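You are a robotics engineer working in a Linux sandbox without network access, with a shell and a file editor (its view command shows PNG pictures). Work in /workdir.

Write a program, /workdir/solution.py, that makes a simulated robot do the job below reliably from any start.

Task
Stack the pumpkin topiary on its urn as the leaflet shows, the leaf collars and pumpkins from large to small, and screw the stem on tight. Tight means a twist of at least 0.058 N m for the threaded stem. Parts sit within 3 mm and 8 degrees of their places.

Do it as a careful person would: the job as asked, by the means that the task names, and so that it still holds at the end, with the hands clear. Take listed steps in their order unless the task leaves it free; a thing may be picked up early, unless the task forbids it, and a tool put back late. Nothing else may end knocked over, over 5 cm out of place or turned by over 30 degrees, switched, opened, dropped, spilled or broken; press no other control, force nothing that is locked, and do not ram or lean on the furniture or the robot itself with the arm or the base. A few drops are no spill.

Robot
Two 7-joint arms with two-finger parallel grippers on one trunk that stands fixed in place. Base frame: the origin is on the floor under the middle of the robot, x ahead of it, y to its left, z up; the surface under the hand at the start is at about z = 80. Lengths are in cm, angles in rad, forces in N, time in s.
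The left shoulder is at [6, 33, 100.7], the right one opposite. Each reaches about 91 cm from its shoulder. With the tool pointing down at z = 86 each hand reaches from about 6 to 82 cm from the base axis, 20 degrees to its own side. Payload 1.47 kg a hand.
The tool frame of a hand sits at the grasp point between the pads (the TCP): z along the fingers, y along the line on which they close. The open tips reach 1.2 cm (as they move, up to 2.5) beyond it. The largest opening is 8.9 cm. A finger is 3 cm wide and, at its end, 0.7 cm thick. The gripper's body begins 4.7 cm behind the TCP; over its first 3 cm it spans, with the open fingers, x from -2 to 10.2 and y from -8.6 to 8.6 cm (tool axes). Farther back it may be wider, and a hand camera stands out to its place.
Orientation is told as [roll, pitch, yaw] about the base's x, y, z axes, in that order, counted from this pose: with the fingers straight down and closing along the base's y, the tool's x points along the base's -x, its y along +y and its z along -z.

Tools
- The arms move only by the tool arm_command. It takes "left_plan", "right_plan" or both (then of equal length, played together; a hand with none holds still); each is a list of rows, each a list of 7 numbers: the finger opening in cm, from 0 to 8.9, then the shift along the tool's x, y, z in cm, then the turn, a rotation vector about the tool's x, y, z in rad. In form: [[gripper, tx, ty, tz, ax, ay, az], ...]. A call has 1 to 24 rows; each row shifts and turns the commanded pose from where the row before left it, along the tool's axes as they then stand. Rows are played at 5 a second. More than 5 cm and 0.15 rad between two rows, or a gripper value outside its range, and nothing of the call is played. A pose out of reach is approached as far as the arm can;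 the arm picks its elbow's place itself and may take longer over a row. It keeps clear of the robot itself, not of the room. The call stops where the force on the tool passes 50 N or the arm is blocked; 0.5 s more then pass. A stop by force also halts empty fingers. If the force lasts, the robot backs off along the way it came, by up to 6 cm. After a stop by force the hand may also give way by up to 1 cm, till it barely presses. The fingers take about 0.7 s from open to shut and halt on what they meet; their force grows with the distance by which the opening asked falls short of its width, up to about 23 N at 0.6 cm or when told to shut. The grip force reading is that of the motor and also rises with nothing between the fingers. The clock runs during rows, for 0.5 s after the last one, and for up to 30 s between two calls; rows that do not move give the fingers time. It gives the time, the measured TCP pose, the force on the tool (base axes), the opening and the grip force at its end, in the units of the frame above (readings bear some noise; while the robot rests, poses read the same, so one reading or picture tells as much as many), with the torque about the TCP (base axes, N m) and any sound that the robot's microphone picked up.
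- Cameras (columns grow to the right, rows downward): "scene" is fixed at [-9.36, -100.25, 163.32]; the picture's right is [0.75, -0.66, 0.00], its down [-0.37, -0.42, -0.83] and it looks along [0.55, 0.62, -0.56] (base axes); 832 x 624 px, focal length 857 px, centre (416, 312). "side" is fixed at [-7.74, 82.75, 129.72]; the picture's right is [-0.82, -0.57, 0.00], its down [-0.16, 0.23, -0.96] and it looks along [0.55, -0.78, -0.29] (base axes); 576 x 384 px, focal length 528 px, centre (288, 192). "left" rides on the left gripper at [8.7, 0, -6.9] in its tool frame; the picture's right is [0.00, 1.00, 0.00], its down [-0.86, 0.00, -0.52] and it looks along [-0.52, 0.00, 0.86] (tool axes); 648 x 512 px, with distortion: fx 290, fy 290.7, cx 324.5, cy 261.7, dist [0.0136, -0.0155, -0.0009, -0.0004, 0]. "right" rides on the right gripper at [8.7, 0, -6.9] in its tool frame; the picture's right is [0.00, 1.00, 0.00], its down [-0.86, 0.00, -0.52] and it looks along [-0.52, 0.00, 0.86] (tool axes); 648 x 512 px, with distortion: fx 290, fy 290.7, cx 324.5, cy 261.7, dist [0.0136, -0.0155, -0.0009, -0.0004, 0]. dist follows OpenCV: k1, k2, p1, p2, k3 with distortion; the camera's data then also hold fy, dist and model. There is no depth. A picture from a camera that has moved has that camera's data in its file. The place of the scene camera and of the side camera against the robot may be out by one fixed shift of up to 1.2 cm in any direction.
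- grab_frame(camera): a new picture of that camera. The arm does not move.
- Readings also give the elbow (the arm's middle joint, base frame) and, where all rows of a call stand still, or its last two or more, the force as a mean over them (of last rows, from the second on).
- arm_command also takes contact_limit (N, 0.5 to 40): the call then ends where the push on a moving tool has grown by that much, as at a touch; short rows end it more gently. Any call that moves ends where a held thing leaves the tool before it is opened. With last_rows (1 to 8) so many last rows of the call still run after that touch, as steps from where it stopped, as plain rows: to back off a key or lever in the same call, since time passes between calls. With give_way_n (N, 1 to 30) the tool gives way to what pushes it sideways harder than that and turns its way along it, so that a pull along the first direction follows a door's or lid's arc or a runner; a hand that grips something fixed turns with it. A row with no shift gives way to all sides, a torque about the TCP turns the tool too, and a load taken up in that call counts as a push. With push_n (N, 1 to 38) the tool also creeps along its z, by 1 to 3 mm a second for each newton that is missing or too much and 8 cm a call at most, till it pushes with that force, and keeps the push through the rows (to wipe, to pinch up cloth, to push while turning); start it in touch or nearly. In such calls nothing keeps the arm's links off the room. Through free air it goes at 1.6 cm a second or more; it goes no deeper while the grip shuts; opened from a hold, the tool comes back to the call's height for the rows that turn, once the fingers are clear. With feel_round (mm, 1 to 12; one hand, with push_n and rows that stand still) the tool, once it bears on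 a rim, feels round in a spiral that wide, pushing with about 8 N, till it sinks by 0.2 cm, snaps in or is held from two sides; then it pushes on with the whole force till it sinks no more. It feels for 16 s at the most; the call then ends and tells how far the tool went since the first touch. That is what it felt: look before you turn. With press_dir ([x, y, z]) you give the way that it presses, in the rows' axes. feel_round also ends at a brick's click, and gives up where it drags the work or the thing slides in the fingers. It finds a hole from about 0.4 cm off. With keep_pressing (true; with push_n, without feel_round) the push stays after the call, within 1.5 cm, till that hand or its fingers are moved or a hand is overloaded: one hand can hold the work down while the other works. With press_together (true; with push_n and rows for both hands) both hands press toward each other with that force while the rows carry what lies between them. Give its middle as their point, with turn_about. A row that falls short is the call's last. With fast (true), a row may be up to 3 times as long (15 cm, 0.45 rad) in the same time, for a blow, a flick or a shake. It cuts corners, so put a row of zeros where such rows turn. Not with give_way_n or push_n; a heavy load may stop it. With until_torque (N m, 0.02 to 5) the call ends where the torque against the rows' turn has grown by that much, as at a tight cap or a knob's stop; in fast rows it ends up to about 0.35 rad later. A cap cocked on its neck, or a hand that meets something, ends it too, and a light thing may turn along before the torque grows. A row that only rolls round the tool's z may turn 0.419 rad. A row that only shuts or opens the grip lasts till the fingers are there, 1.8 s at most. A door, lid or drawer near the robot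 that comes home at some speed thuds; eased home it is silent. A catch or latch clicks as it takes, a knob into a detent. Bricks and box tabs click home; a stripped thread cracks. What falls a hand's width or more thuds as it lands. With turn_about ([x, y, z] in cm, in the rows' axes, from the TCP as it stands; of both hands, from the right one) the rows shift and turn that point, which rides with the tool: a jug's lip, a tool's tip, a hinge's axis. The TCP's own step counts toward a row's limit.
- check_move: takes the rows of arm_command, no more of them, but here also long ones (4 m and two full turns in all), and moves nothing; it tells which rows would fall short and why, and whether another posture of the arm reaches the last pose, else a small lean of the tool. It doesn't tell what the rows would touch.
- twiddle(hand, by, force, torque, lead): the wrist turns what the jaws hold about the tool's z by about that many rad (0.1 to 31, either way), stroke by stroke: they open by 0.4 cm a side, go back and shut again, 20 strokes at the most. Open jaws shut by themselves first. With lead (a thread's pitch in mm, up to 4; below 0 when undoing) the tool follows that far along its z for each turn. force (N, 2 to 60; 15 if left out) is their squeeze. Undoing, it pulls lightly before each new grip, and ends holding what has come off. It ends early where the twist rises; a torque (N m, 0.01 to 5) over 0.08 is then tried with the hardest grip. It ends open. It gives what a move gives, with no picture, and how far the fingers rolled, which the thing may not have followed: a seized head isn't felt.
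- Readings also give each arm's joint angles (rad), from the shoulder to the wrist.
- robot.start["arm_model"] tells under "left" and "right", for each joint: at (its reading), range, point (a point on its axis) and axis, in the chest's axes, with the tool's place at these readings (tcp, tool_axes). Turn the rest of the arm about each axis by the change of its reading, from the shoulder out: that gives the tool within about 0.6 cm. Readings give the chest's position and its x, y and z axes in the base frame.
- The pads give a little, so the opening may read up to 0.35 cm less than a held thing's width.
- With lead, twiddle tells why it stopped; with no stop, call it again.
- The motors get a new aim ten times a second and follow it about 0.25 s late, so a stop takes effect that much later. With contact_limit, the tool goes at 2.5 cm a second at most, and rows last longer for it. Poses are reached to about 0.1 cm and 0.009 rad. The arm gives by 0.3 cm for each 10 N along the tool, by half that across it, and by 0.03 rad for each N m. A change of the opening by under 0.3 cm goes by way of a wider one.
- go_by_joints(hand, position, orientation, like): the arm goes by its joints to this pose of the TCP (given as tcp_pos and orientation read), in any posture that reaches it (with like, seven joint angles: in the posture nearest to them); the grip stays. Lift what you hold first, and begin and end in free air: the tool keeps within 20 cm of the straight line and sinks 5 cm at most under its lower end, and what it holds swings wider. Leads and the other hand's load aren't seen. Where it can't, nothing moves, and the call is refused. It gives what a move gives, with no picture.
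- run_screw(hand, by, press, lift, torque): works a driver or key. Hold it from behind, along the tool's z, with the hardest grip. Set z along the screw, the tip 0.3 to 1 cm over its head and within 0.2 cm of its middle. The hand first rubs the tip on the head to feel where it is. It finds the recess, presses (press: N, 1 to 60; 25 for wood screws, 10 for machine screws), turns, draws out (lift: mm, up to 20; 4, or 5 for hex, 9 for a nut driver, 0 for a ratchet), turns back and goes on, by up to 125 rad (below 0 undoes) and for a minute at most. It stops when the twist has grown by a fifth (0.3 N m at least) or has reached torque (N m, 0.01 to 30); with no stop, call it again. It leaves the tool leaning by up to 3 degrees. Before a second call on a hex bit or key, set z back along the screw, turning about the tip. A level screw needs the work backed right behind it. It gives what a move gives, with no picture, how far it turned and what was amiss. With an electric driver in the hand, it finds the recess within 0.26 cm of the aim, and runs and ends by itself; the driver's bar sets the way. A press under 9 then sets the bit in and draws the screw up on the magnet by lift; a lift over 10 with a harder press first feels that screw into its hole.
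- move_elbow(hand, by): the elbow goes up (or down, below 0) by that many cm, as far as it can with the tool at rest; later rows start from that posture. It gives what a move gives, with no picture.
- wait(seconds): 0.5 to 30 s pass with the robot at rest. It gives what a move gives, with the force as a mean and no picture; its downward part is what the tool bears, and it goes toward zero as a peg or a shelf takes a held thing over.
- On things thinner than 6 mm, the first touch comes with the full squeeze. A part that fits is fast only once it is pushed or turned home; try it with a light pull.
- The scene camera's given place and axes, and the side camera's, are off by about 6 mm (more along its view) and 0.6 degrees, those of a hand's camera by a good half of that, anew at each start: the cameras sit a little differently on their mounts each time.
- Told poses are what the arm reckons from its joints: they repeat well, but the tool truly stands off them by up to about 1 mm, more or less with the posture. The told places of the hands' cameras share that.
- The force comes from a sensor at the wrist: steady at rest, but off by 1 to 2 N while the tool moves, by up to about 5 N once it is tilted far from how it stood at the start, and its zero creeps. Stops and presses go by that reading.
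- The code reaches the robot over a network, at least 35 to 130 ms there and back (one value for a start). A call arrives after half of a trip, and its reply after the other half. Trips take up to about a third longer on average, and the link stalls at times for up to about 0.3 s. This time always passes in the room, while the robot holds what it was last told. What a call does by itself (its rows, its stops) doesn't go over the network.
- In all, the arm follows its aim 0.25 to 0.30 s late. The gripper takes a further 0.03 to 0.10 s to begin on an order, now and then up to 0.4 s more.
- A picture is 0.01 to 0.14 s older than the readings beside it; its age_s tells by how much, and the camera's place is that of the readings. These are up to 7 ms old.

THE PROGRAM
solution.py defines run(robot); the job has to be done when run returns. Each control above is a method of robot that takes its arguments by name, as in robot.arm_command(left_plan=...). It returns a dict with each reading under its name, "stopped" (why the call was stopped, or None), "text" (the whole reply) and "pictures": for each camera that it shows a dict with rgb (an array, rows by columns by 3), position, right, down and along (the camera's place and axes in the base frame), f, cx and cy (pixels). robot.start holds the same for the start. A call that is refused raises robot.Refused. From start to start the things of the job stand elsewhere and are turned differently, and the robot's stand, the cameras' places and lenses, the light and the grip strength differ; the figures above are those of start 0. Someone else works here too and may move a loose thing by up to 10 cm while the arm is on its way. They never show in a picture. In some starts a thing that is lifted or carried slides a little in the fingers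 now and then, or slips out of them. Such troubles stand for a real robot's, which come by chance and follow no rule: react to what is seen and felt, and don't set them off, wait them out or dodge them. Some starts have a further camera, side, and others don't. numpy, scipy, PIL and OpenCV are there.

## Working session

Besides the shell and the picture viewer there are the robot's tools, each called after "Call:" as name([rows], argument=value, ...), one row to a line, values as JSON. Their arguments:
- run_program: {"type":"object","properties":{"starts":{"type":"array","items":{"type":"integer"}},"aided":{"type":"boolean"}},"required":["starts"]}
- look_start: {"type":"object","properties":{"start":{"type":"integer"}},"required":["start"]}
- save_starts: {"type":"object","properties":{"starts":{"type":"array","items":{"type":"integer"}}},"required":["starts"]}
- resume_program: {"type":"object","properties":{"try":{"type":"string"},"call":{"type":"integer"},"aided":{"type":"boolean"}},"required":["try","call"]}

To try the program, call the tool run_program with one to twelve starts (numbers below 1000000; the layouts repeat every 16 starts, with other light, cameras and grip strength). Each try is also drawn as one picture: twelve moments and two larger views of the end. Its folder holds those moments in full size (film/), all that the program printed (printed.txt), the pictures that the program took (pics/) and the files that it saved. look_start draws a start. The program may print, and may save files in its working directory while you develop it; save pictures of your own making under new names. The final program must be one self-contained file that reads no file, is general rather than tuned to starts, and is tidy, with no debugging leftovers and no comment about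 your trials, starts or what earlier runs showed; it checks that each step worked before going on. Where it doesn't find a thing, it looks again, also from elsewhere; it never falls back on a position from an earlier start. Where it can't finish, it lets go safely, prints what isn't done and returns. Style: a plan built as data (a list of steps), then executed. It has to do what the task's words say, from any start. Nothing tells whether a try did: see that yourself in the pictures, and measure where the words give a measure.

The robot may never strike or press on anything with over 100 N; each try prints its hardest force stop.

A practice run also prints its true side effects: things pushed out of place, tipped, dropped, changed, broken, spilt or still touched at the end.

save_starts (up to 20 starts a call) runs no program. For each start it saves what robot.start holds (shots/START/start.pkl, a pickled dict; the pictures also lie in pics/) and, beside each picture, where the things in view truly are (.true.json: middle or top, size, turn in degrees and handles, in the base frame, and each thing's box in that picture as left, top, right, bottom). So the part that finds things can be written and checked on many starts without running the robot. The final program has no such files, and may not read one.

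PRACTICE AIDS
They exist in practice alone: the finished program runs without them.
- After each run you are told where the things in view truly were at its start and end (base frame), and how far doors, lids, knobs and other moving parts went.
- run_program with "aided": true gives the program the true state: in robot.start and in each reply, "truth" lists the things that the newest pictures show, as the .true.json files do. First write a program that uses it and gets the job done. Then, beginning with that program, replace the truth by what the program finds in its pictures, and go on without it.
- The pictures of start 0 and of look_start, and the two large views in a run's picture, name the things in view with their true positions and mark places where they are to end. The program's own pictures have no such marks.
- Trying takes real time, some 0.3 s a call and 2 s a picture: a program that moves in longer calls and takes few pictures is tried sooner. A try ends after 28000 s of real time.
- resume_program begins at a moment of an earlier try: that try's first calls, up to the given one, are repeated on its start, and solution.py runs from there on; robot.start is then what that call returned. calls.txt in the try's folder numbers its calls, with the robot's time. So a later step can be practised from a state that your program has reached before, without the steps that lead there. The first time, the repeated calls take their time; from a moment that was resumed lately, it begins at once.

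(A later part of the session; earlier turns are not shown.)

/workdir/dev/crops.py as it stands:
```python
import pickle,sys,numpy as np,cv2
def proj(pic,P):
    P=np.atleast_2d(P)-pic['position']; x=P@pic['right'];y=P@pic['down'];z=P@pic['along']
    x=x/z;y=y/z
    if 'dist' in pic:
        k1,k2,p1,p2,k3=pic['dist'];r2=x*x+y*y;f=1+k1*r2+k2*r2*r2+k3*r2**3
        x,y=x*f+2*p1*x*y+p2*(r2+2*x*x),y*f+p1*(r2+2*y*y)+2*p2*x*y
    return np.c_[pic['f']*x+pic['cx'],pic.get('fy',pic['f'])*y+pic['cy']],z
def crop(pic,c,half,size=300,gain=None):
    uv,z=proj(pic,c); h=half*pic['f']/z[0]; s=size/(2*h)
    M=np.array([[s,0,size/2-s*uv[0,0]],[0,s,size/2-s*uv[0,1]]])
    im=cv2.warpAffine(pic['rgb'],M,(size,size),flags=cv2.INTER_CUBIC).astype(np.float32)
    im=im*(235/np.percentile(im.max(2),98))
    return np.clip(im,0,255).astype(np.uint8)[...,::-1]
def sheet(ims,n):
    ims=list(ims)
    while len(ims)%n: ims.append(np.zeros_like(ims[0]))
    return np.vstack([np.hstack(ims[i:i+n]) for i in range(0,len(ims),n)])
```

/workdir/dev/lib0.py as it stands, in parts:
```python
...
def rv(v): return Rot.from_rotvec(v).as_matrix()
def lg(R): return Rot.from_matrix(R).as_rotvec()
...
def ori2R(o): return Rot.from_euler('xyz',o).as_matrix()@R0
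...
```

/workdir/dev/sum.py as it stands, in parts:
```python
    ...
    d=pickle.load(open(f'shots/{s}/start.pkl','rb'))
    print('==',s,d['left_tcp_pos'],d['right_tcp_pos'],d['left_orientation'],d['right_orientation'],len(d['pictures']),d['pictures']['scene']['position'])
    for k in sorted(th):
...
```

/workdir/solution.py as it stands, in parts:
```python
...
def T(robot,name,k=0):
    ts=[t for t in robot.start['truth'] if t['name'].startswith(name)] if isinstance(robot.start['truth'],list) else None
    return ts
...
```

View /workdir/dev/v.jpg

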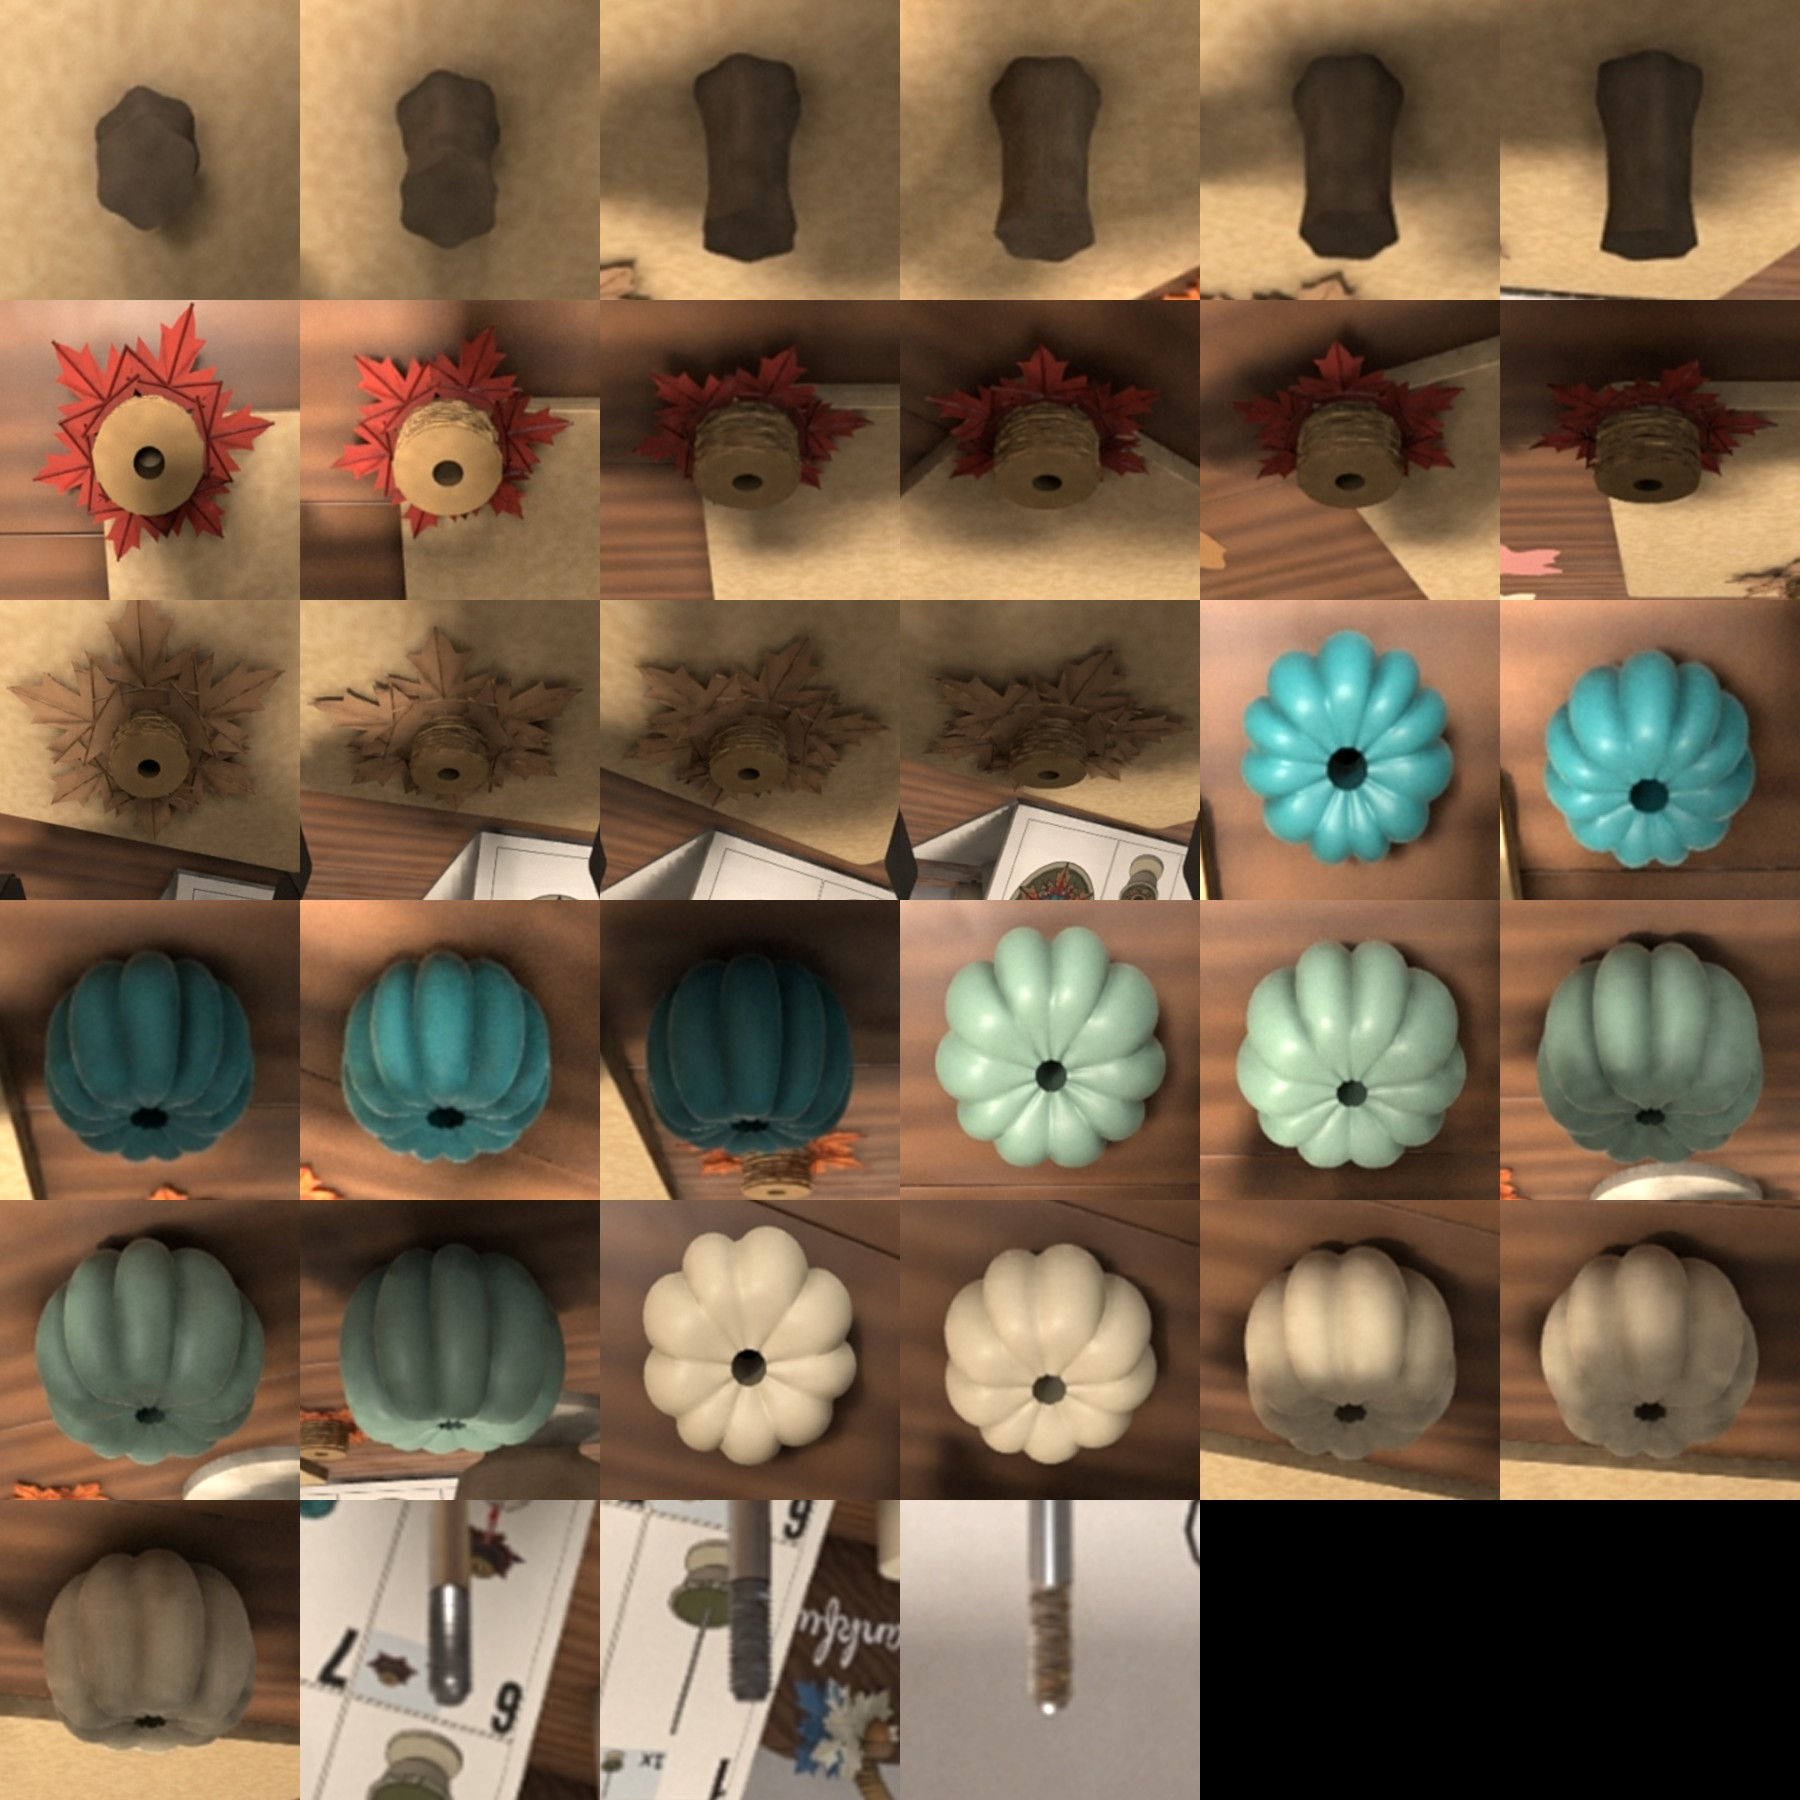

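View /workdir/dev/v2.jpg

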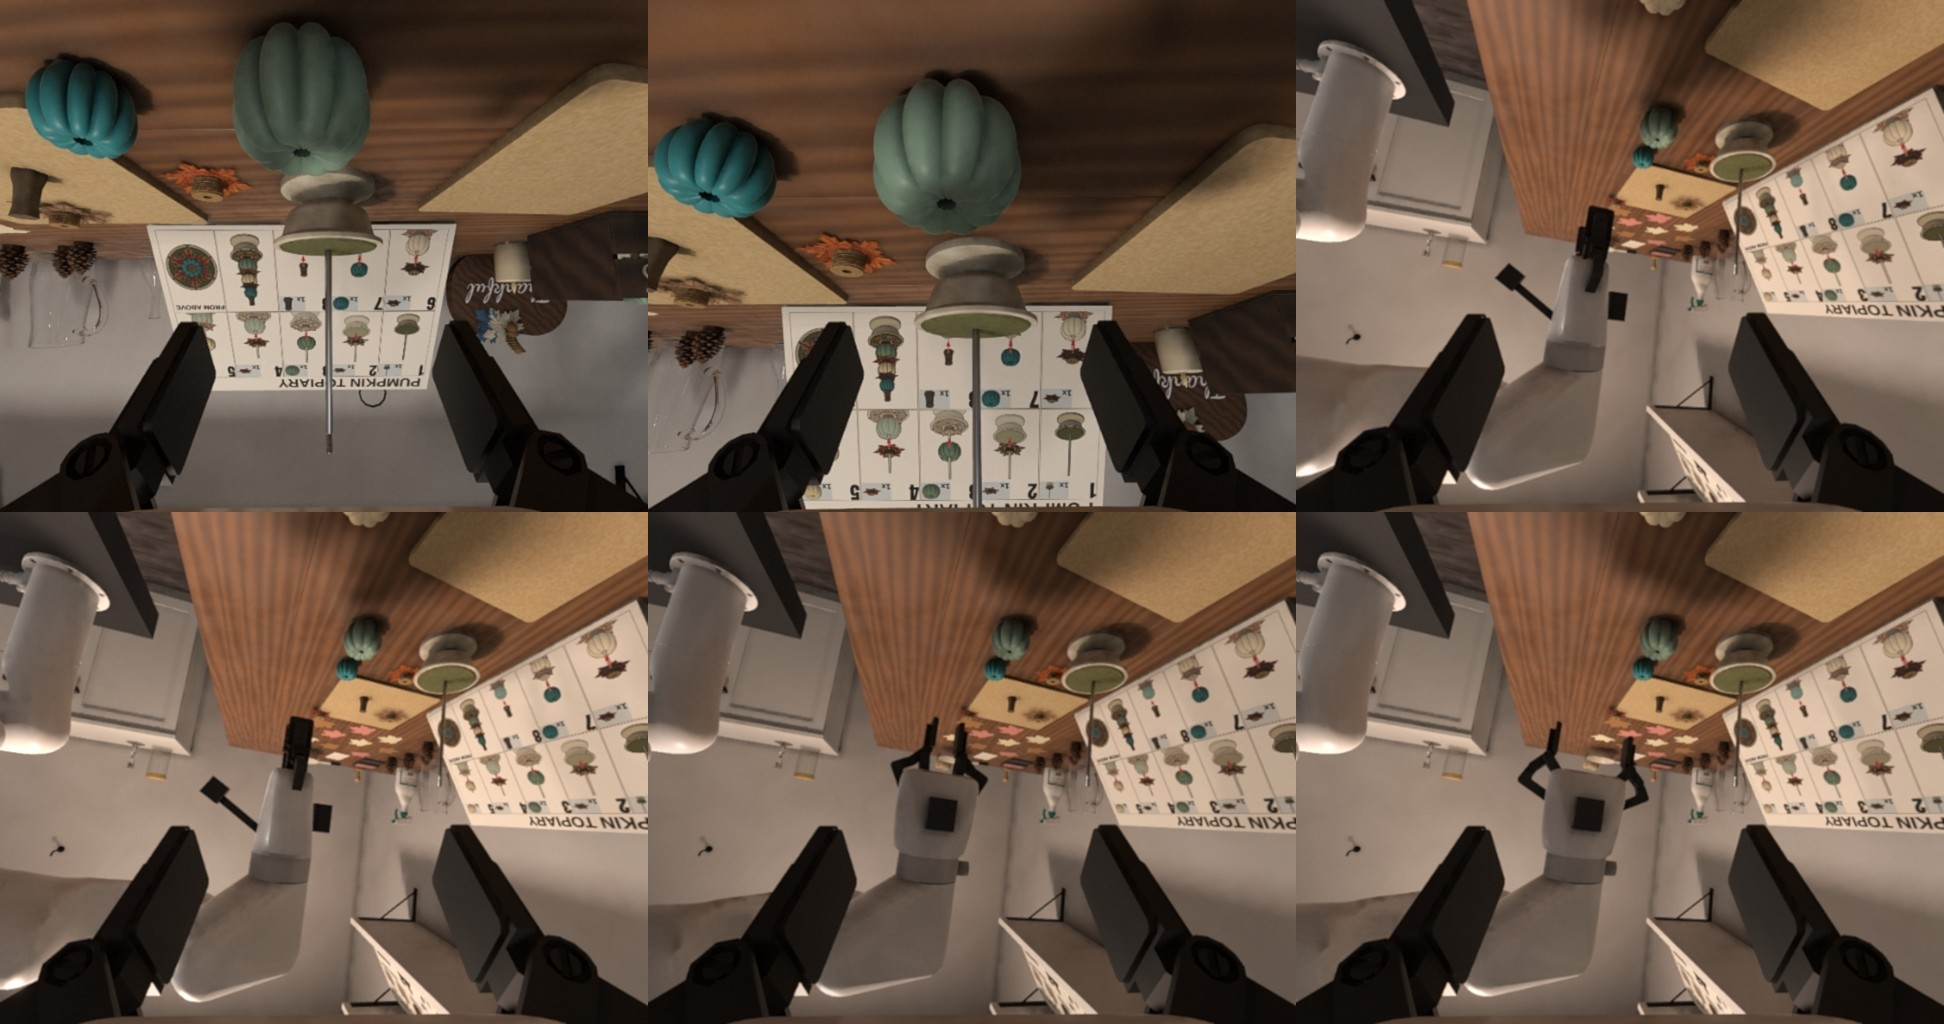

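```bash
cd /workdir; cat > dev/gm.py <<'E'
import sys; sys.path.insert(0,'dev')
from crops import *
from lib0 import *
L=[e for e in pickle.load(open('runs/003_start3/e2.pkl','rb')) if e['tag']=='gripper']
out=[]
for i,plane,off in ((1,'y',1.8),(2,'y',0),(3,'x',-5),(4,'x',0)):
    e=L[i]; p=np.array(e['state']['right_tcp_pos']); R=ori2R(e['state']['right_orientation'])
    s=16; a=np.arange(-14,14,1/s); z=np.arange(-34,4,1/s); A,Z=np.meshgrid(a,z)
    P=np.stack([A,A*0+off,Z] if plane=='y' else [A*0+off,A,Z],-1).reshape(-1,3)@R.T+p
    uv,_=proj(e['pic'],P); uv=uv.reshape(A.shape+(2,)).astype(np.float32)
    im=cv2.remap(e['pic']['rgb'],uv[...,0],uv[...,1],cv2.INTER_CUBIC)[...,::-1]
    im=(255*(im/255.)**0.7).astype(np.uint8).copy()
    for k in range(-14,14,2):
        x=int((k+14)*s); cv2.line(im,(x,0),(x,8),(0,0,255)); cv2.putText(im,str(k),(x-8,20),0,0.35,(0,255,255))
        for j in range(-34,4,2):
            y=int((j+34)*s); cv2.circle(im,(x,y),1,(0,255,0) if k else (0,0,255),-1)
            if k==-14: cv2.putText(im,str(j),(2,y+4),0,0.35,(0,255,255))
    out.append(im)
cv2.imwrite('dev/v.jpg',np.hstack(out),[1,90])
E
python3 dev/gm.py
```

```text
(no output)
```

View /workdir/dev/v.jpg

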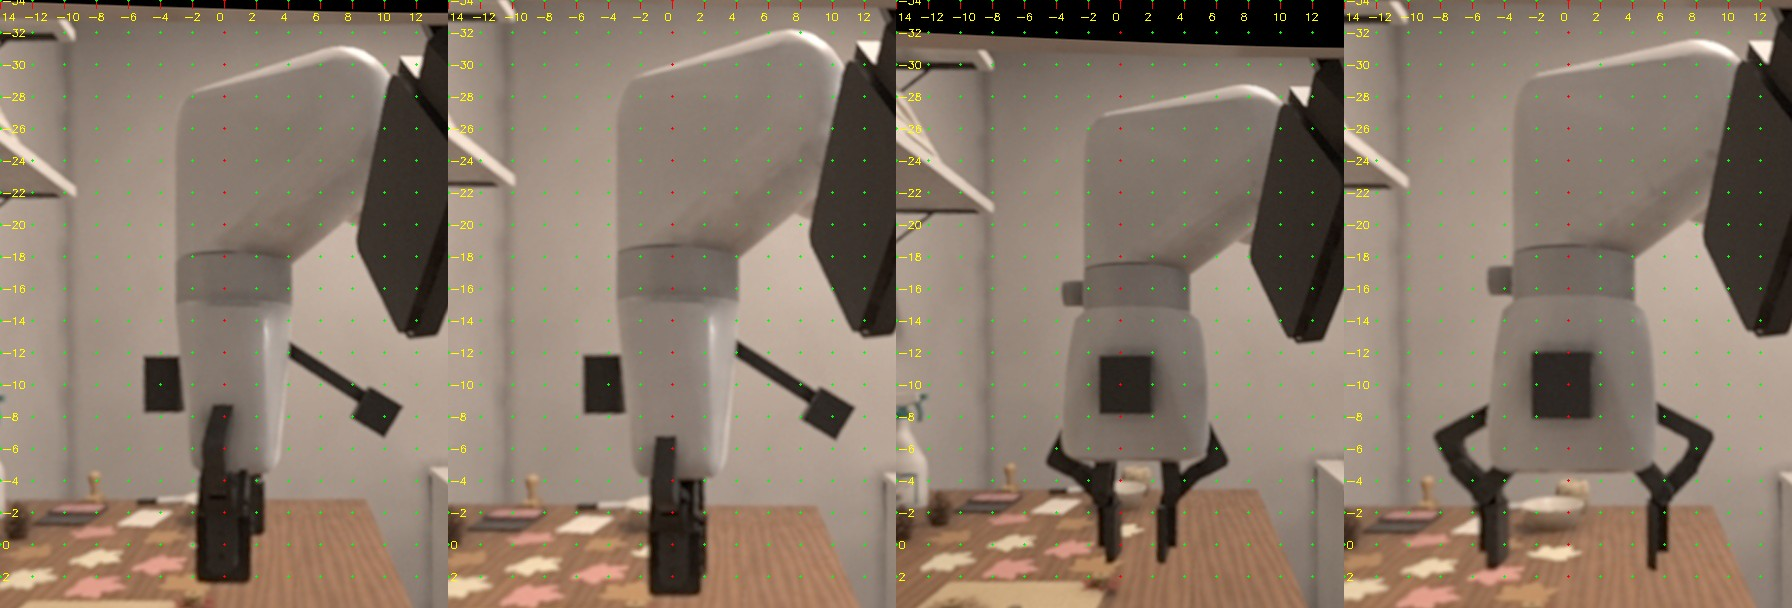

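```bash
cd /workdir
cat > dev/kin.py <<'E'
import numpy as np
from lib0 import *
class Arm:
    def __init__(s,m,chest):
        s.q0=np.array(m['at']); s.rng=np.array(m['range']); s.pt=np.array(m['point'])+chest; s.ax=np.array(m['axis']); s.ax/=np.linalg.norm(s.ax,axis=1)[:,None]
        s.tcp=np.array(m['tcp'])+chest; s.R=np.array(m['tool_axes']).T
    def fk(s,q):
        R=np.eye(3);t=np.zeros(3);P=[];A=[]
        for i in range(7):
            P.append(R@s.pt[i]+t);A.append(R@s.ax[i])
            Q=rv(s.ax[i]*(q[i]-s.q0[i])); t=t+R@(s.pt[i]-Q@s.pt[i]); R=R@Q
        return R@s.tcp+t,R@s.R,np.array(P),np.array(A)
    def jac(s,q):
        p,R,P,A=s.fk(q); return p,R,np.vstack([np.cross(A,p-P).T/100,A.T])
def swivel(P):
    u=P[4]-P[0];u/=np.linalg.norm(u);e=P[3]-P[0];e-=u*(e@u);up=np.array([0,0,1.])-u*u[2];up/=np.linalg.norm(up)
    return np.arctan2(np.cross(up,e)@u,e@up)
E
python3 -c "
import sys; sys.path.insert(0,'dev')
from kin import *
np.set_printoptions(precision=2,suppress=True,linewidth=200)
st=pickle.load(open('shots/3/start.pkl','rb'))
a=Arm(st['arm_model']['right'],np.array(st['chest position']))
L=pickle.load(open('runs/003_start3/e2.pkl','rb'))
prev=np.array(st['right_joint angles'])
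for e in L[:44]:
    s=e['state'];q=np.array(s['right_joint angles']);p,R,P,A=a.fk(q)
    # min norm integration from prev
    x=prev.copy(); p0,Ra,_=a.jac(x); w=lg(Ra.T@R)
    for k in range(1,31):
        pk=p0+(p-p0)*k/30;Rk=Ra@rv(w*k/30)
        for it in range(2):
            pp,RR,J=a.jac(x); x+=np.linalg.pinv(J)@np.r_[(pk-pp)/100,lg(Rk@RR.T)]
    print(e['tag'][:5],p,p-s['right_tcp_pos'],q,'sw %.2f pinv %.2f'%(swivel(P),swivel(a.fk(x)[2]))); prev=q
"; grep -n "allow" runs/003_start3/printed.txt | head -3
```

```text
stem [ 72.12 -36.    88.05] [-0.01 -0.06  0.04] [ 0.02  0.76 -0.11  1.2   0.08  1.19  3.06] sw -0.08 pinv 0.04
stem [ 68.08 -35.99  87.01] [-0.06  0.07 -0.05] [ 0.04  0.61 -0.12  1.48  0.08  1.06  3.05] sw -0.07 pinv -0.07
stem [ 65.08 -36.27  86.89] [-0.   -0.04 -0.01] [ 0.06  0.34 -0.12  2.    0.11  0.5   3.  ] sw -0.04 pinv -0.04
stem [ 65.1  -35.96  87.  ] [-0.02  0.05 -0.04] [-0.2   0.38  0.1   1.9   0.29  0.67  2.12] sw 0.04 pinv 0.04
stem [ 65.09 -36.21  86.92] [-0.03 -0.08 -0.01] [ 0.92  0.64 -1.06  1.94  0.72  0.67  3.06] sw -0.56 pinv -0.10
stem [ 65.02 -35.97  86.4 ] [-0.02  0.08 -0.08] [ 0.63  0.42 -0.72  2.07  1.08  0.47  1.93] sw -0.28 pinv -0.25
colla [ 65.39 -51.25  85.02] [-0.03 -0.1   0.01] [ 0.3   0.82 -0.85  1.47  0.65  1.15  2.49] sw -0.59 pinv -0.63
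colla [ 61.41 -51.04  84.9 ] [0.03 0.07 0.01] [ 0.4   0.71 -0.9   1.69  0.62  1.05  2.44] sw -0.54 pinv -0.54
colla [ 58.41 -51.07  85.53] [-0.04 -0.01  0.01] [ 0.51  0.43 -0.91  2.09  0.79  0.62  2.21] sw -0.34 pinv -0.34
colla [ 58.39 -51.16  85.5 ] [-0.01  0.    0.02] [ 0.27  0.45 -0.76  1.97  0.79  0.86  1.5 ] sw -0.31 pinv -0.30
colla [ 58.44 -51.05  85.57] [0.03 0.05 0.03] [ 0.68  0.51 -1.04  2.12  0.78  0.57  2.68] sw -0.44 pinv -0.45
colla [ 58.43 -51.    85.52] [0.04 0.03 0.03] [ 0.41  0.33 -0.74  2.21  1.11  0.38  1.9 ] sw -0.22 pinv -0.23
colla [ 79.08 -40.95  85.95] [-0.02  0.    0.02] [ 0.18  1.04 -0.66  0.95  0.72  1.15  2.43] sw -0.56 pinv -0.57
colla [ 75.22 -42.1   85.55] [-0.01  0.04  0.01] [ 0.3   0.83 -0.66  1.4   0.79  0.89  2.25] sw -0.47 pinv -0.47
colla [ 75.16 -42.36  85.48] [-0.05 -0.02  0.01] [ 0.18  0.85 -0.58  1.29  0.79  1.02  1.85] sw -0.43 pinv -0.41
colla [ 75.2  -42.14  85.56] [0.03 0.02 0.01] [ 0.12  0.77 -0.48  1.44  0.97  0.9   1.65] sw -0.33 pinv -0.33
small [ 64.04 -25.12  87.  ] [-0.04  0.03 -0.02] [ 0.76  0.62 -0.78  1.66  0.5   1.07  2.96] sw -0.43 pinv -0.48
small [ 59.93 -25.19  85.92] [-0.01  0.   -0.01] [ 0.87  0.51 -0.82  1.87  0.45  0.96  2.98] sw -0.38 pinv -0.38
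small [ 57.01 -25.24  86.06] [ 0.   -0.02  0.01] [ 1.23  0.3  -1.05  2.29  0.47  0.44  2.97] sw -0.26 pinv -0.21
small [ 57.   -25.17  86.02] [-0.01  0.01  0.03] [ 0.92  0.23 -0.79  2.25  0.6   0.52  2.2 ] sw -0.16 pinv -0.17
small [ 56.98 -25.26  85.  ] [-0.    0.01  0.03] [ 1.2   0.28 -0.92  2.42  0.75  0.09  2.76] sw -0.23 pinv -0.22
large [ 62.   -14.98  88.1 ] [0.   0.03 0.05] [ 1.12  0.79 -1.09  1.61  0.74  1.2   3.01] sw -0.70 pinv -0.53
large [ 58.89 -15.03  86.98] [-0.  0. -0.] [ 1.23  0.73 -1.13  1.76  0.73  1.14  3.  ] sw -0.66 pinv -0.67
large [ 56.03 -15.02  86.98] [-0.03 -0.01 -0.05] [ 1.64  0.68 -1.35  2.16  0.9   0.7   2.91] sw -0.67 pinv -0.59
large [ 56.05 -14.91  87.06] [-0.02 -0.09  0.04] [ 1.65  1.61 -1.79  2.06  1.52  1.48  3.06] sw -1.71 pinv -0.82
large [ 54.04 -14.77  85.97] [0.01 0.01 0.03] [ 1.87  1.71 -1.71  2.28  1.68  1.27  2.94] sw -1.74 pinv -1.78
mid [55.22  6.25 87.  ] [0.02 0.05 0.03] [ 1.45  1.4  -1.67  1.34  1.43  1.71  2.92] sw -1.54 pinv -1.56
mid [51.51  5.06 86.46] [-0.    0.03  0.01] [ 1.61  1.41 -1.68  1.55  1.41  1.68  2.88] sw -1.53 pinv -1.55
mid [48.61  4.07 86.53] [-0.02  0.04  0.03] [ 1.94  1.53 -1.73  1.98  1.57  1.42  2.79] sw -1.62 pinv -1.61
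mid [48.62  3.91 86.48] [-0.02 -0.02 -0.03] [ 1.93  1.62 -1.78  1.94  1.57  1.49  3.06] sw -1.72 pinv -1.65
mid [47.96  3.82 85.41] [ 0.01 -0.07 -0.05] [ 2.06  1.67 -1.72  2.1   1.7   1.33  2.88] sw -1.72 pinv -1.76
rod [ 66.09  -6.59 109.77] [ 0.01  0.05 -0.07] [ 0.93  1.18 -1.99  0.84  1.56  1.96  3.05] sw -1.79 pinv -1.57
rod [ 66.24  -6.77 109.75] [-0.02  0.03  0.03] [ 0.91  1.17 -1.98  0.82  1.57  1.97  3.06] sw -1.79 pinv -1.79
rod [ 70.14 -13.77 105.45] [-0.   -0.02  0.01] [ 1.11  1.37 -2.02  1.34  1.57  1.66  2.87] sw -1.79 pinv -1.83
rod [ 70.24 -13.68 105.55] [ 0.03 -0.04  0.04] [ 1.05  1.25 -1.92  1.33  1.66  1.73  2.24] sw -1.63 pinv -1.64
rod [ 70.25 -13.68 106.19] [ 0.01 -0.    0.06] [ 1.28  1.31 -1.9   1.77  1.97  1.49  2.02] sw -1.55 pinv -1.54
rod [ 67.17 -13.66  99.91] [-0.02 -0.01 -0.04] [ 1.58  1.64 -1.85  2.01  1.9   1.04  2.67] sw -1.77 pinv -1.77
urn [ 55.05 -14.08  92.87] [-0.01  0.01  0.  ] [ 2.05  1.64 -1.66  2.44  1.95  0.85  2.63] sw -1.66 pinv -1.80
urn [ 57.93 -13.94  89.99] [-0.    0.07 -0.01] [ 1.81  1.49 -1.7   2.22  1.7   1.09  2.66] sw -1.54 pinv -1.54
gripp [ 47.96 -13.91  99.98] [-0.05  0.08 -0.02] [ 1.7   1.15 -1.95  1.91  1.04  1.75  2.79] sw -1.38 pinv -1.38
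gripp [ 47.96 -13.91  99.98] [-0.05  0.09 -0.02] [ 1.7   1.15 -1.95  1.91  1.04  1.75  2.79] sw -1.38 pinv -1.38
gripp [ 48.01 -13.91 100.02] [0.   0.1  0.03] [ 1.7   1.14 -1.95  1.9   1.04  1.76  2.8 ] sw -1.37 pinv -1.37
finge [ 48.01 -13.91 100.02] [0.   0.1  0.03] [ 1.7   1.14 -1.95  1.9   1.04  1.76  2.8 ] sw -1.37 pinv -1.37
gripp [ 47.98 -13.95 100.02] [-0.03 -0.01 -0.01] [ 1.81  0.87 -1.84  1.93  0.83  1.54  1.37] sw -1.03 pinv -1.04
```

```bash
cd /workdir; mkdir -p dev/src
cat > dev/src/10_geom.py <<'E'
"""Stacks the pumpkin topiary on its urn and screws the stem on. Lengths are in cm, angles in rad."""
import math
from dataclasses import dataclass, field, replace

import cv2
import numpy as np
from scipy import ndimage
from scipy.optimize import least_squares
from scipy.spatial.transform import Rotation

HANDS = ("left", "right")
UP = np.array([0.0, 0.0, 1.0])
TABLE_Z = 80.0
BOARD_Z = 80.9
WIDE_OPEN = 8.9


class Trouble(Exception):
    """A step did not work out."""


# ---------------------------------------------------------------- geometry

def unit(v):
    v = np.asarray(v, float)
    return v / np.maximum(np.linalg.norm(v, axis=-1, keepdims=True), 1e-12)


def norm(v):
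    return np.linalg.norm(v, axis=-1)


def turn(vector):
    return Rotation.from_rotvec(np.array(vector, float)).as_matrix()


def turn_vector(matrix):
    return Rotation.from_matrix(matrix).as_rotvec()


def angle_between(a, b):
    return math.acos(float(np.clip(unit(a) @ unit(b), -1, 1)))


def heading(yaw):
    return np.array([math.cos(yaw), math.sin(yaw), 0.0])


def frame_along(axis):
    """The frame that the shortest turn from upright to this axis gives."""
    side = np.cross(UP, axis)
    if norm(side) < 1e-9:
        return np.eye(3) if axis[2] > 0 else np.diag([1.0, -1.0, -1.0])
    return turn(unit(side) * angle_between(UP, axis))


FINGERS_DOWN = np.diag([-1.0, 1.0, -1.0])


def tool_axes(yaw, lean):
    """Fingers down, then leaning to point along the heading yaw; the camera is then on the low side."""
    return turn([0, 0, yaw]) @ turn([0, -lean, 0]) @ FINGERS_DOWN


@dataclass
class Pose:
    p: np.ndarray
    R: np.ndarray

    def __matmul__(self, other):
        return Pose(self.p + self.R @ other.p, self.R @ other.R)

    def inverse(self):
        return Pose(-self.R.T @ self.p, self.R.T)

    def apply(self, points):
        return np.asarray(points, float) @ self.R.T + self.p

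    def shifted(self, by):
        return Pose(self.p + by, self.R)

    def backed(self, by):
        return self.shifted(-by * self.R[:, 2])

    def towards(self, other, share):
        return Pose(self.p + share * (other.p - self.p), self.R @ turn(share * turn_vector(self.R.T @ other.R)))

    def steps_to(self, other, shift, angle):
        return max(1, math.ceil(max(norm(other.p - self.p) / shift, norm(turn_vector(self.R.T @ other.R)) / angle)))

    @property
    def axis(self):
        return self.R[:, 2]


E
cat > dev/src/20_arm.py <<'E'
# ---------------------------------------------------------------- the robot's body

CAMERA_AT = np.array([8.7, 0.0, -6.9])
FINGER_HALF_WIDTH = 1.5


def tip_reach(gap):
    """How far the finger tips stand beyond the TCP; the linkage swings them forward as they close."""
    return -3.0 + math.sqrt(5.5 ** 2 - (gap / 2 - 0.9) ** 2)


def gripper_balls(gap):
    """Balls (x, y, z, radius) in the tool frame that cover the gripper: first the fingers, then the rest."""
    tip, half = tip_reach(gap), gap / 2
    fingers = [(x, s * (half + 0.35), tip - back, 0.4)
               for s in (-1, 1) for x in (-1.1, 0, 1.1) for back in (0.4, 1.3, 2.2, 3.1)]
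    rest = []
    for s in (-1, 1):
        rest += [(0, s * (half + 1.2), tip - 3.9, 1.5), (0, s * (half + 2.1), tip - 5.8, 1.3),
                 (0, s * (half + 3.0), tip - 7.6, 1.3)]
    rest += [(x, y, -5.9, 1.3) for x in (-1.0, 1.0) for y in (-4, -2, 0, 2, 4)]
    rest += [(0, y, z, r) for y in (-2.6, 0, 2.6) for z, r in ((-7.8, 2.8), (-10.5, 3.2), (-13.2, 3.6))]
    rest += [(-4.7, y, z, 1.15) for y in (-0.8, 0.8) for z in (-9.1, -10.9)]
    rest += [(9.5, 0, -8.0, 1.9), (7.3, 0, -9.8, 0.9), (5.5, 0, -11.0, 0.9)]
    rest += [(0, 0, -16.8, 5.3), (0, 0, -21, 4.5), (0, 0, -25, 4.5)]
    return np.array(fingers), np.array(rest, float)


class Arm:
    """Kinematics of one arm, for many postures at once."""

    def __init__(self, model, chest):
        self.rest = np.array(model["at"])
        self.limits = np.array(model["range"])
        self.points = chest.apply(model["point"])
        self.axes = unit(model["axis"]) @ chest.R.T
        self.tool = chest @ Pose(np.array(model["tcp"]), Rotation.from_matrix(np.array(model["tool_axes"]).T).as_matrix())
        self.skews = np.array([np.cross(np.eye(3), a) for a in self.axes])
        shoulder, elbow, wrist = self.points[0], self.points[3], self.points[4]
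        bend = wrist + self.axes[4] * ((elbow - wrist) @ self.axes[4])
        balls = [(2, shoulder + share * (elbow - shoulder), 7.0) for share in (0, 0.35, 0.7, 1)]
        balls += [(3, (elbow + bend) / 2 + 0.1 * (wrist - bend), 6.5)]
        balls += [(4, bend + share * (wrist - bend), 6.0) for share in (0.25, 0.43, 0.61, 0.8)]
        balls += [(4, wrist + side * self.axes[5], 5.5) for side in (-3.5, 3.5)]
        balls += [(5, (wrist + self.points[6]) / 2, 4.5)]
        self.ball_link = [b[0] for b in balls]
        self.ball_at = np.array([b[1] for b in balls])
        self.ball_radius = np.array([b[2] for b in balls])

    def links(self, q):
        """Turn and shift of each link, shaped (n, 7, 3, 3) and (n, 7, 3)."""
        d = np.atleast_2d(q) - self.rest
        turns = (np.eye(3) + np.sin(d)[..., None, None] * self.skews
                 + (1 - np.cos(d))[..., None, None] * (self.skews @ self.skews))
        shifts = self.points - np.einsum("njab,jb->nja", turns, self.points)
        for j in range(1, 7):
            shifts[:, j] = shifts[:, j - 1] + np.einsum("nab,nb->na", turns[:, j - 1], shifts[:, j])
            turns[:, j] = turns[:, j - 1] @ turns[:, j]
        return turns, shifts

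    def tool_of(self, turns, shifts):
        return turns[:, 6] @ self.tool.p + shifts[:, 6], turns[:, 6] @ self.tool.R

    def pose(self, q):
        p, R = self.tool_of(*self.links(q))
        return Pose(p[0], R[0])

    def balls(self, q, carried):
        """Middles (n, m, 3) and radii (m) of the arm's balls and of those carried in the tool frame."""
        turns, shifts = self.links(q)
        own = np.einsum("nmab,mb->nma", turns[:, self.ball_link], self.ball_at) + shifts[:, self.ball_link]
        p, R = self.tool_of(turns, shifts)
        at_tool = np.einsum("nab,mb->nma", R, carried[:, :3]) + p[:, None]
        return np.concatenate([own, at_tool], 1), np.concatenate([self.ball_radius, carried[:, 3]])

    def solve(self, q, p, R, rounds, damping=1e-3):
        """Moves postures to the tool poses by least joint motion, as the robot does. Gives them, the miss and the ease."""
        q = np.array(q, float)
        for i in range(rounds + 1):
            turns, shifts = self.links(q)
            now_p, now_R = self.tool_of(turns, shifts)
            axes = np.einsum("njab,jb->nja", turns, self.axes)
            points = np.einsum("njab,jb->nja", turns, self.points) + shifts
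            jacobian = np.concatenate([np.cross(axes, now_p[:, None] - points) / 30, axes], 2)
            error = np.concatenate([(p - now_p) / 30, turn_vector(R @ now_R.transpose(0, 2, 1))], 1)
            square = jacobian.transpose(0, 2, 1) @ jacobian
            if i == rounds:
                return q, norm(error), np.sqrt(np.abs(np.linalg.eigvalsh(square)[:, 0]))
            step = (jacobian @ np.linalg.solve(square + damping * np.eye(6), error[..., None]))[..., 0]
            q += step * np.minimum(1, 0.5 / np.maximum(np.abs(step).max(1, keepdims=True), 1e-9))

    def slack(self, q):
        return np.minimum(q - self.limits[:, 0], self.limits[:, 1] - q).min(-1)

    def postures(self, p, R):
        """Elbow-up postures, with the elbow swung to several sides, for each tool pose. Gives them and their pose's index."""
        swings = np.array([-1.3, -0.85, -0.4, 0.0, 0.4, 0.85, 1.3])
        index = np.repeat(np.arange(len(p)), len(swings))
        p, R, swing = p[index], R[index], np.tile(swings, len(p))
        wrist = p - 22 * R[:, :, 2] - self.points[0]
        now = self.points[4] - self.points[0]
        q = np.tile(self.rest, (len(p), 1))
        ahead = np.sign(np.cross(self.axes[1], UP) @ now)
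        aim = np.arctan2(wrist[:, 1], wrist[:, 0])
        first = np.cross(self.axes[1], UP) * ahead
        q[:, 0] += (aim - math.atan2(first[1], first[0])) * self.axes[0][2]
        q[:, 1] = np.clip((norm(wrist) - 38) / 28, 0.15, 1.2) * ahead
        q[:, 0] -= 0.7 * swing * self.axes[0][2] * self.axes[2][2] / abs(self.axes[2][2])
        q[:, 2] = swing
        q[:, 3] = np.clip(2.7 - (norm(wrist) - 25) / 22, 0.7, 2.6)
        q[:, 4], q[:, 5] = 0.0, 0.9
        _, now_R = self.tool_of(*self.links(q))
        last_axis = np.sign(self.axes[6] @ self.tool.axis)
        local = now_R.transpose(0, 2, 1) @ R
        q[:, 6] += last_axis * np.arctan2(local[:, 1, 0] - local[:, 0, 1], local[:, 0, 0] + local[:, 1, 1])
        q, miss, _ = self.solve(q, p, R, 14)
        q[:, ::2] = (q[:, ::2] + np.pi) % (2 * np.pi) - np.pi
        good = (miss < 2e-3) & (self.slack(q) > 0.08)
        return q[good], index[good]


E
cat > dev/build.sh <<'E'
#!/bin/bash
cd /workdir/dev; cat src/*.py > core.py
E
chmod +x dev/build.sh; dev/build.sh; python3 -c "
import sys,pickle,time; sys.path.insert(0,'dev')
from core import *
np.set_printoptions(precision=2,suppress=True,linewidth=200)
for s in (0,3):
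  st=pickle.load(open(f'shots/{s}/start.pkl','rb'))
  for h in HANDS:
    a=Arm(st['arm_model'][h],Pose(np.array(st['chest position']),np.array(st['chest axes']).T))
    print(h,a.rest,a.axes[:3].ravel())
    t=time.time()
    for p,y,l in (([65,-15,88],0.3,0.66),([48,0,82],-0.5,0.66)):
        q,i=a.postures(np.array([p],float),np.array([tool_axes(y,l)]))
        print(np.c_[q,a.balls(q,np.zeros((0,4)))[0][:,3]])
    print(time.time()-t)
print([round(tip_reach(g),2) for g in (0,2,4,6,8.9)])
for s in range(16):
  st=pickle.load(open(f'shots/{s}/start.pkl','rb'))
  o=[]
  for h in HANDS:
    pc=st['pictures'][h]; R=Rotation.from_euler('xyz',st[h+'_orientation']).as_matrix()@FINGERS_DOWN
    o+= [R.T@(pc['position']-st[h+'_tcp_pos']),R.T@pc['along'],pc['f'],pc['cx'],pc['cy']]
  print(s,*o, round(st['left_joint angles'][6],1),round(st['right_joint angles'][6],1))
"
```

```text
left [ 0.84 -0.24 -0.16  1.85 -0.04  1.52 -2.46] [ 0.    0.   -1.    0.74  0.67  0.    0.16 -0.18 -0.97]
[[  1.25   1.13  -0.85   1.03   0.18   0.88  -2.03  18.62   7.75 110.12]
 [  1.21   1.09  -0.76   1.03   0.06   0.88  -1.98  19.22   8.34 110.85]
 [  1.13   1.03  -0.58   1.03  -0.14   0.88  -1.89  20.39   9.47 111.89]
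 [  1.03   0.99  -0.4    1.02  -0.34   0.9   -1.81  21.67  10.67 112.59]
 [  0.95   0.97  -0.24   1.01  -0.5    0.93  -1.74  22.74  11.64 112.92]
 [  0.9    0.97  -0.14   1.01  -0.6    0.96  -1.71  23.45  12.27 113.01]
 [  0.97   0.98  -0.28   1.02  -0.46   0.93  -1.76  22.49  11.42 112.86]]
[[  1.24   0.37  -0.55   2.5   -0.06  -0.31  -2.8   13.4   20.08 126.46]
 [  1.3    0.38  -0.65   2.49  -0.22  -0.32  -2.65  13.06  19.62 126.32]
 [  1.34   0.4   -0.72   2.48  -0.34  -0.32  -2.53  12.83  19.24 126.18]
 [  1.37   0.41  -0.78   2.47  -0.46  -0.33  -2.42  12.6   18.82 126.01]
 [  1.6    0.66  -1.17   2.34  -1.11  -0.5   -1.67  10.17  13.34 122.65]]
0.008990764617919922
right [ 1.08 -0.53 -0.41  2.05 -0.2   1.58 -2.42] [ 0.    0.    1.   -0.88  0.47  0.   -0.24 -0.44  0.86]
[[  0.56   0.36  -0.18   2.14   0.72  -0.01   2.53  19.29 -25.77 126.33]
 [  0.46   0.35  -0.1    2.17   0.52  -0.04   2.7   19.55 -26.81 126.46]
 [  0.36   0.34  -0.03   2.19   0.25  -0.05   2.92  19.83 -27.91 126.56]
 [  0.21   0.34   0.05   2.19  -0.24  -0.05  -2.95  20.35 -29.64 126.56]
 [  0.12   0.35   0.11   2.17  -0.5   -0.04  -2.72  20.73 -30.69 126.46]
 [  0.02   0.36   0.18   2.15  -0.7   -0.02  -2.56  21.08 -31.66 126.33]]
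[[  1.86   0.73  -1.07   2.15  -0.06   0.5   -1.63   4.2  -11.16 120.84]
 [  1.76   0.63  -0.97   2.14  -0.3    0.52  -1.47   6.5  -12.89 122.64]
 [  1.49   0.48  -0.69   2.11  -0.64   0.61  -1.23  10.62 -16.1  124.76]
 [  1.18   0.41  -0.35   2.09  -0.85   0.71  -1.1   13.82 -18.68 125.59]
 [  0.84   0.39   0.02   2.07  -1.     0.81  -1.02  16.62 -20.95 125.76]
 [  0.45   0.43   0.45   2.05  -1.15   0.94  -0.94  19.93 -23.66 125.28]
 [  0.19   0.52   0.76   2.04  -1.27   1.07  -0.9   22.91 -26.06 124.19]]
0.010028600692749023
left [ 0.77 -0.18 -0.07  1.78 -0.01  1.54 -2.45] [ 0.    0.   -1.    0.69  0.72  0.    0.13 -0.12 -0.98]
[[  1.25   1.13  -0.85   1.03   0.18   0.88  -2.03  18.62   7.75 110.13]
 [  1.21   1.09  -0.76   1.03   0.06   0.88  -1.98  19.22   8.34 110.86]
 [  1.13   1.03  -0.58   1.03  -0.14   0.88  -1.89  20.39   9.47 111.9 ]
 [  1.03   0.99  -0.4    1.02  -0.34   0.9   -1.81  21.67  10.67 112.61]
 [  0.95   0.97  -0.24   1.01  -0.5    0.93  -1.74  22.74  11.64 112.93]
 [  0.9    0.97  -0.14   1.01  -0.6    0.96  -1.71  23.45  12.28 113.03]
 [  0.97   0.98  -0.28   1.02  -0.46   0.92  -1.76  22.49  11.42 112.88]]
[[  1.24   0.37  -0.55   2.5   -0.06  -0.31  -2.8   13.4   20.08 126.47]
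 [  1.3    0.38  -0.65   2.49  -0.22  -0.32  -2.65  13.07  19.63 126.33]
 [  1.34   0.4   -0.72   2.48  -0.34  -0.32  -2.53  12.83  19.24 126.19]
 [  1.37   0.41  -0.78   2.47  -0.46  -0.33  -2.42  12.61  18.82 126.02]
 [  1.63   0.71  -1.22   2.32  -1.15  -0.55  -1.6    9.62  12.19 121.67]]
0.009137868881225586
right [-0.56 -0.28 -0.34  2.01 -0.1   1.4   2.27] [ 0.    0.    1.    0.53  0.85  0.   -0.24  0.15  0.96]
[[  0.56   0.36  -0.17   2.14   0.72  -0.01   2.53  19.29 -25.78 126.34]
 [  0.46   0.35  -0.1    2.17   0.52  -0.04   2.7   19.55 -26.82 126.47]
 [  0.36   0.34  -0.03   2.19   0.25  -0.05   2.92  19.83 -27.92 126.56]
 [  0.21   0.34   0.05   2.19  -0.23  -0.05  -2.95  20.34 -29.64 126.56]
 [  0.12   0.35   0.11   2.17  -0.5   -0.04  -2.72  20.72 -30.69 126.46]
 [  0.02   0.36   0.18   2.15  -0.7   -0.02  -2.56  21.07 -31.66 126.33]]
[[  1.86   0.73  -1.07   2.15  -0.06   0.5   -1.63   4.2  -11.16 120.85]
 [  1.76   0.63  -0.97   2.14  -0.3    0.52  -1.46   6.51 -12.9  122.64]
 [  1.49   0.48  -0.69   2.11  -0.64   0.61  -1.23  10.62 -16.11 124.77]
 [  1.18   0.41  -0.35   2.09  -0.85   0.71  -1.1   13.83 -18.68 125.59]
 [  0.84   0.39   0.02   2.07  -1.     0.81  -1.02  16.61 -20.95 125.76]
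 [  0.45   0.43   0.45   2.05  -1.15   0.94  -0.94  19.93 -23.66 125.29]
 [  0.19   0.52   0.76   2.04  -1.27   1.07  -0.9   22.9  -26.06 124.2 ]]
0.007288932800292969
[2.43, 2.5, 2.39, 2.08, 1.2]
0 [ 8.62 -0.07 -6.81] [-0.52 -0.    0.86] 290.0 324.5 261.7 [ 8.67  0.01 -6.92] [-0.52  0.    0.86] 290.0 324.5 261.7 -2.5 -2.4
1 [ 8.65  0.03 -6.76] [-0.52  0.    0.86] 290.0 324.5 261.7 [ 8.73 -0.01 -6.87] [-0.52  0.    0.86] 290.0 324.5 261.7 -2.4 -2.4
2 [ 8.72  0.04 -6.81] [-0.52 -0.    0.86] 290.0 324.5 261.7 [ 8.71 -0.02 -6.88] [-0.52  0.    0.86] 290.0 324.5 261.7 -2.5 -2.4
3 [ 8.7  -0.03 -6.83] [-0.52  0.    0.86] 290.0 324.5 261.7 [ 8.64  0.01 -6.93] [-0.52  0.    0.86] 290.0 324.5 261.7 -2.4 2.3
4 [ 8.62 -0.05 -6.84] [-0.52 -0.    0.86] 290.0 324.5 261.7 [ 8.65  0.01 -6.89] [-0.52 -0.    0.86] 290.0 324.5 261.7 -2.5 -2.4
5 [ 8.58 -0.02 -6.82] [-0.52  0.    0.86] 290.0 324.5 261.7 [ 8.67  0.01 -6.89] [-0.52  0.    0.86] 290.0 324.5 261.7 -2.5 -2.4
6 [ 8.66  0.08 -6.8 ] [-0.52 -0.    0.86] 290.0 324.5 261.7 [ 8.69  0.01 -6.87] [-0.52  0.    0.86] 290.0 324.5 261.7 -2.5 -2.4
7 [ 8.7   0.03 -6.83] [-0.52  0.    0.86] 290.0 324.5 261.7 [ 8.67 -0.05 -6.89] [-0.52  0.    0.86] 290.0 324.5 261.7 -2.5 -2.5
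8 [ 8.72  0.05 -6.79] [-0.52  0.    0.86] 290.0 324.5 261.7 [ 8.68 -0.06 -6.89] [-0.52  0.    0.86] 290.0 324.5 261.7 -2.4 -2.4
9 [ 8.62  0.03 -6.8 ] [-0.52 -0.    0.86] 290.0 324.5 261.7 [ 8.69  0.01 -6.91] [-0.52 -0.    0.86] 290.0 324.5 261.7 -2.5 -2.4
10 [ 8.74 -0.04 -6.76] [-0.52  0.    0.86] 290.0 324.5 261.7 [ 8.62 -0.03 -6.88] [-0.52  0.    0.86] 290.0 324.5 261.7 -2.4 -2.5
11 [ 8.61 -0.01 -6.8 ] [-0.52  0.    0.86] 290.0 324.5 261.7 [ 8.59  0.02 -6.79] [-0.52 -0.    0.86] 290.0 324.5 261.7 -2.5 -2.4
12 [ 8.73 -0.03 -6.8 ] [-0.52  0.    0.86] 290.0 324.5 261.7 [ 8.63 -0.05 -6.89] [-0.52 -0.    0.86] 290.0 324.5 261.7 -2.3 -2.5
13 [ 8.77 -0.01 -6.81] [-0.52  0.    0.86] 290.0 324.5 261.7 [ 8.68 -0.05 -6.9 ] [-0.52  0.    0.86] 290.0 324.5 261.7 -2.3 -2.5
14 [ 8.6  -0.01 -6.8 ] [-0.52  0.    0.86] 290.0 324.5 261.7 [ 8.66  0.04 -6.88] [-0.52  0.    0.86] 290.0 324.5 261.7 -2.4 -2.5
15 [ 8.62 -0.01 -6.81] [-0.52  0.    0.85] 290.0 324.5 261.7 [ 8.67  0.04 -6.89] [-0.52  0.    0.85] 290.0 324.5 261.7 -2.5 -2.5
```

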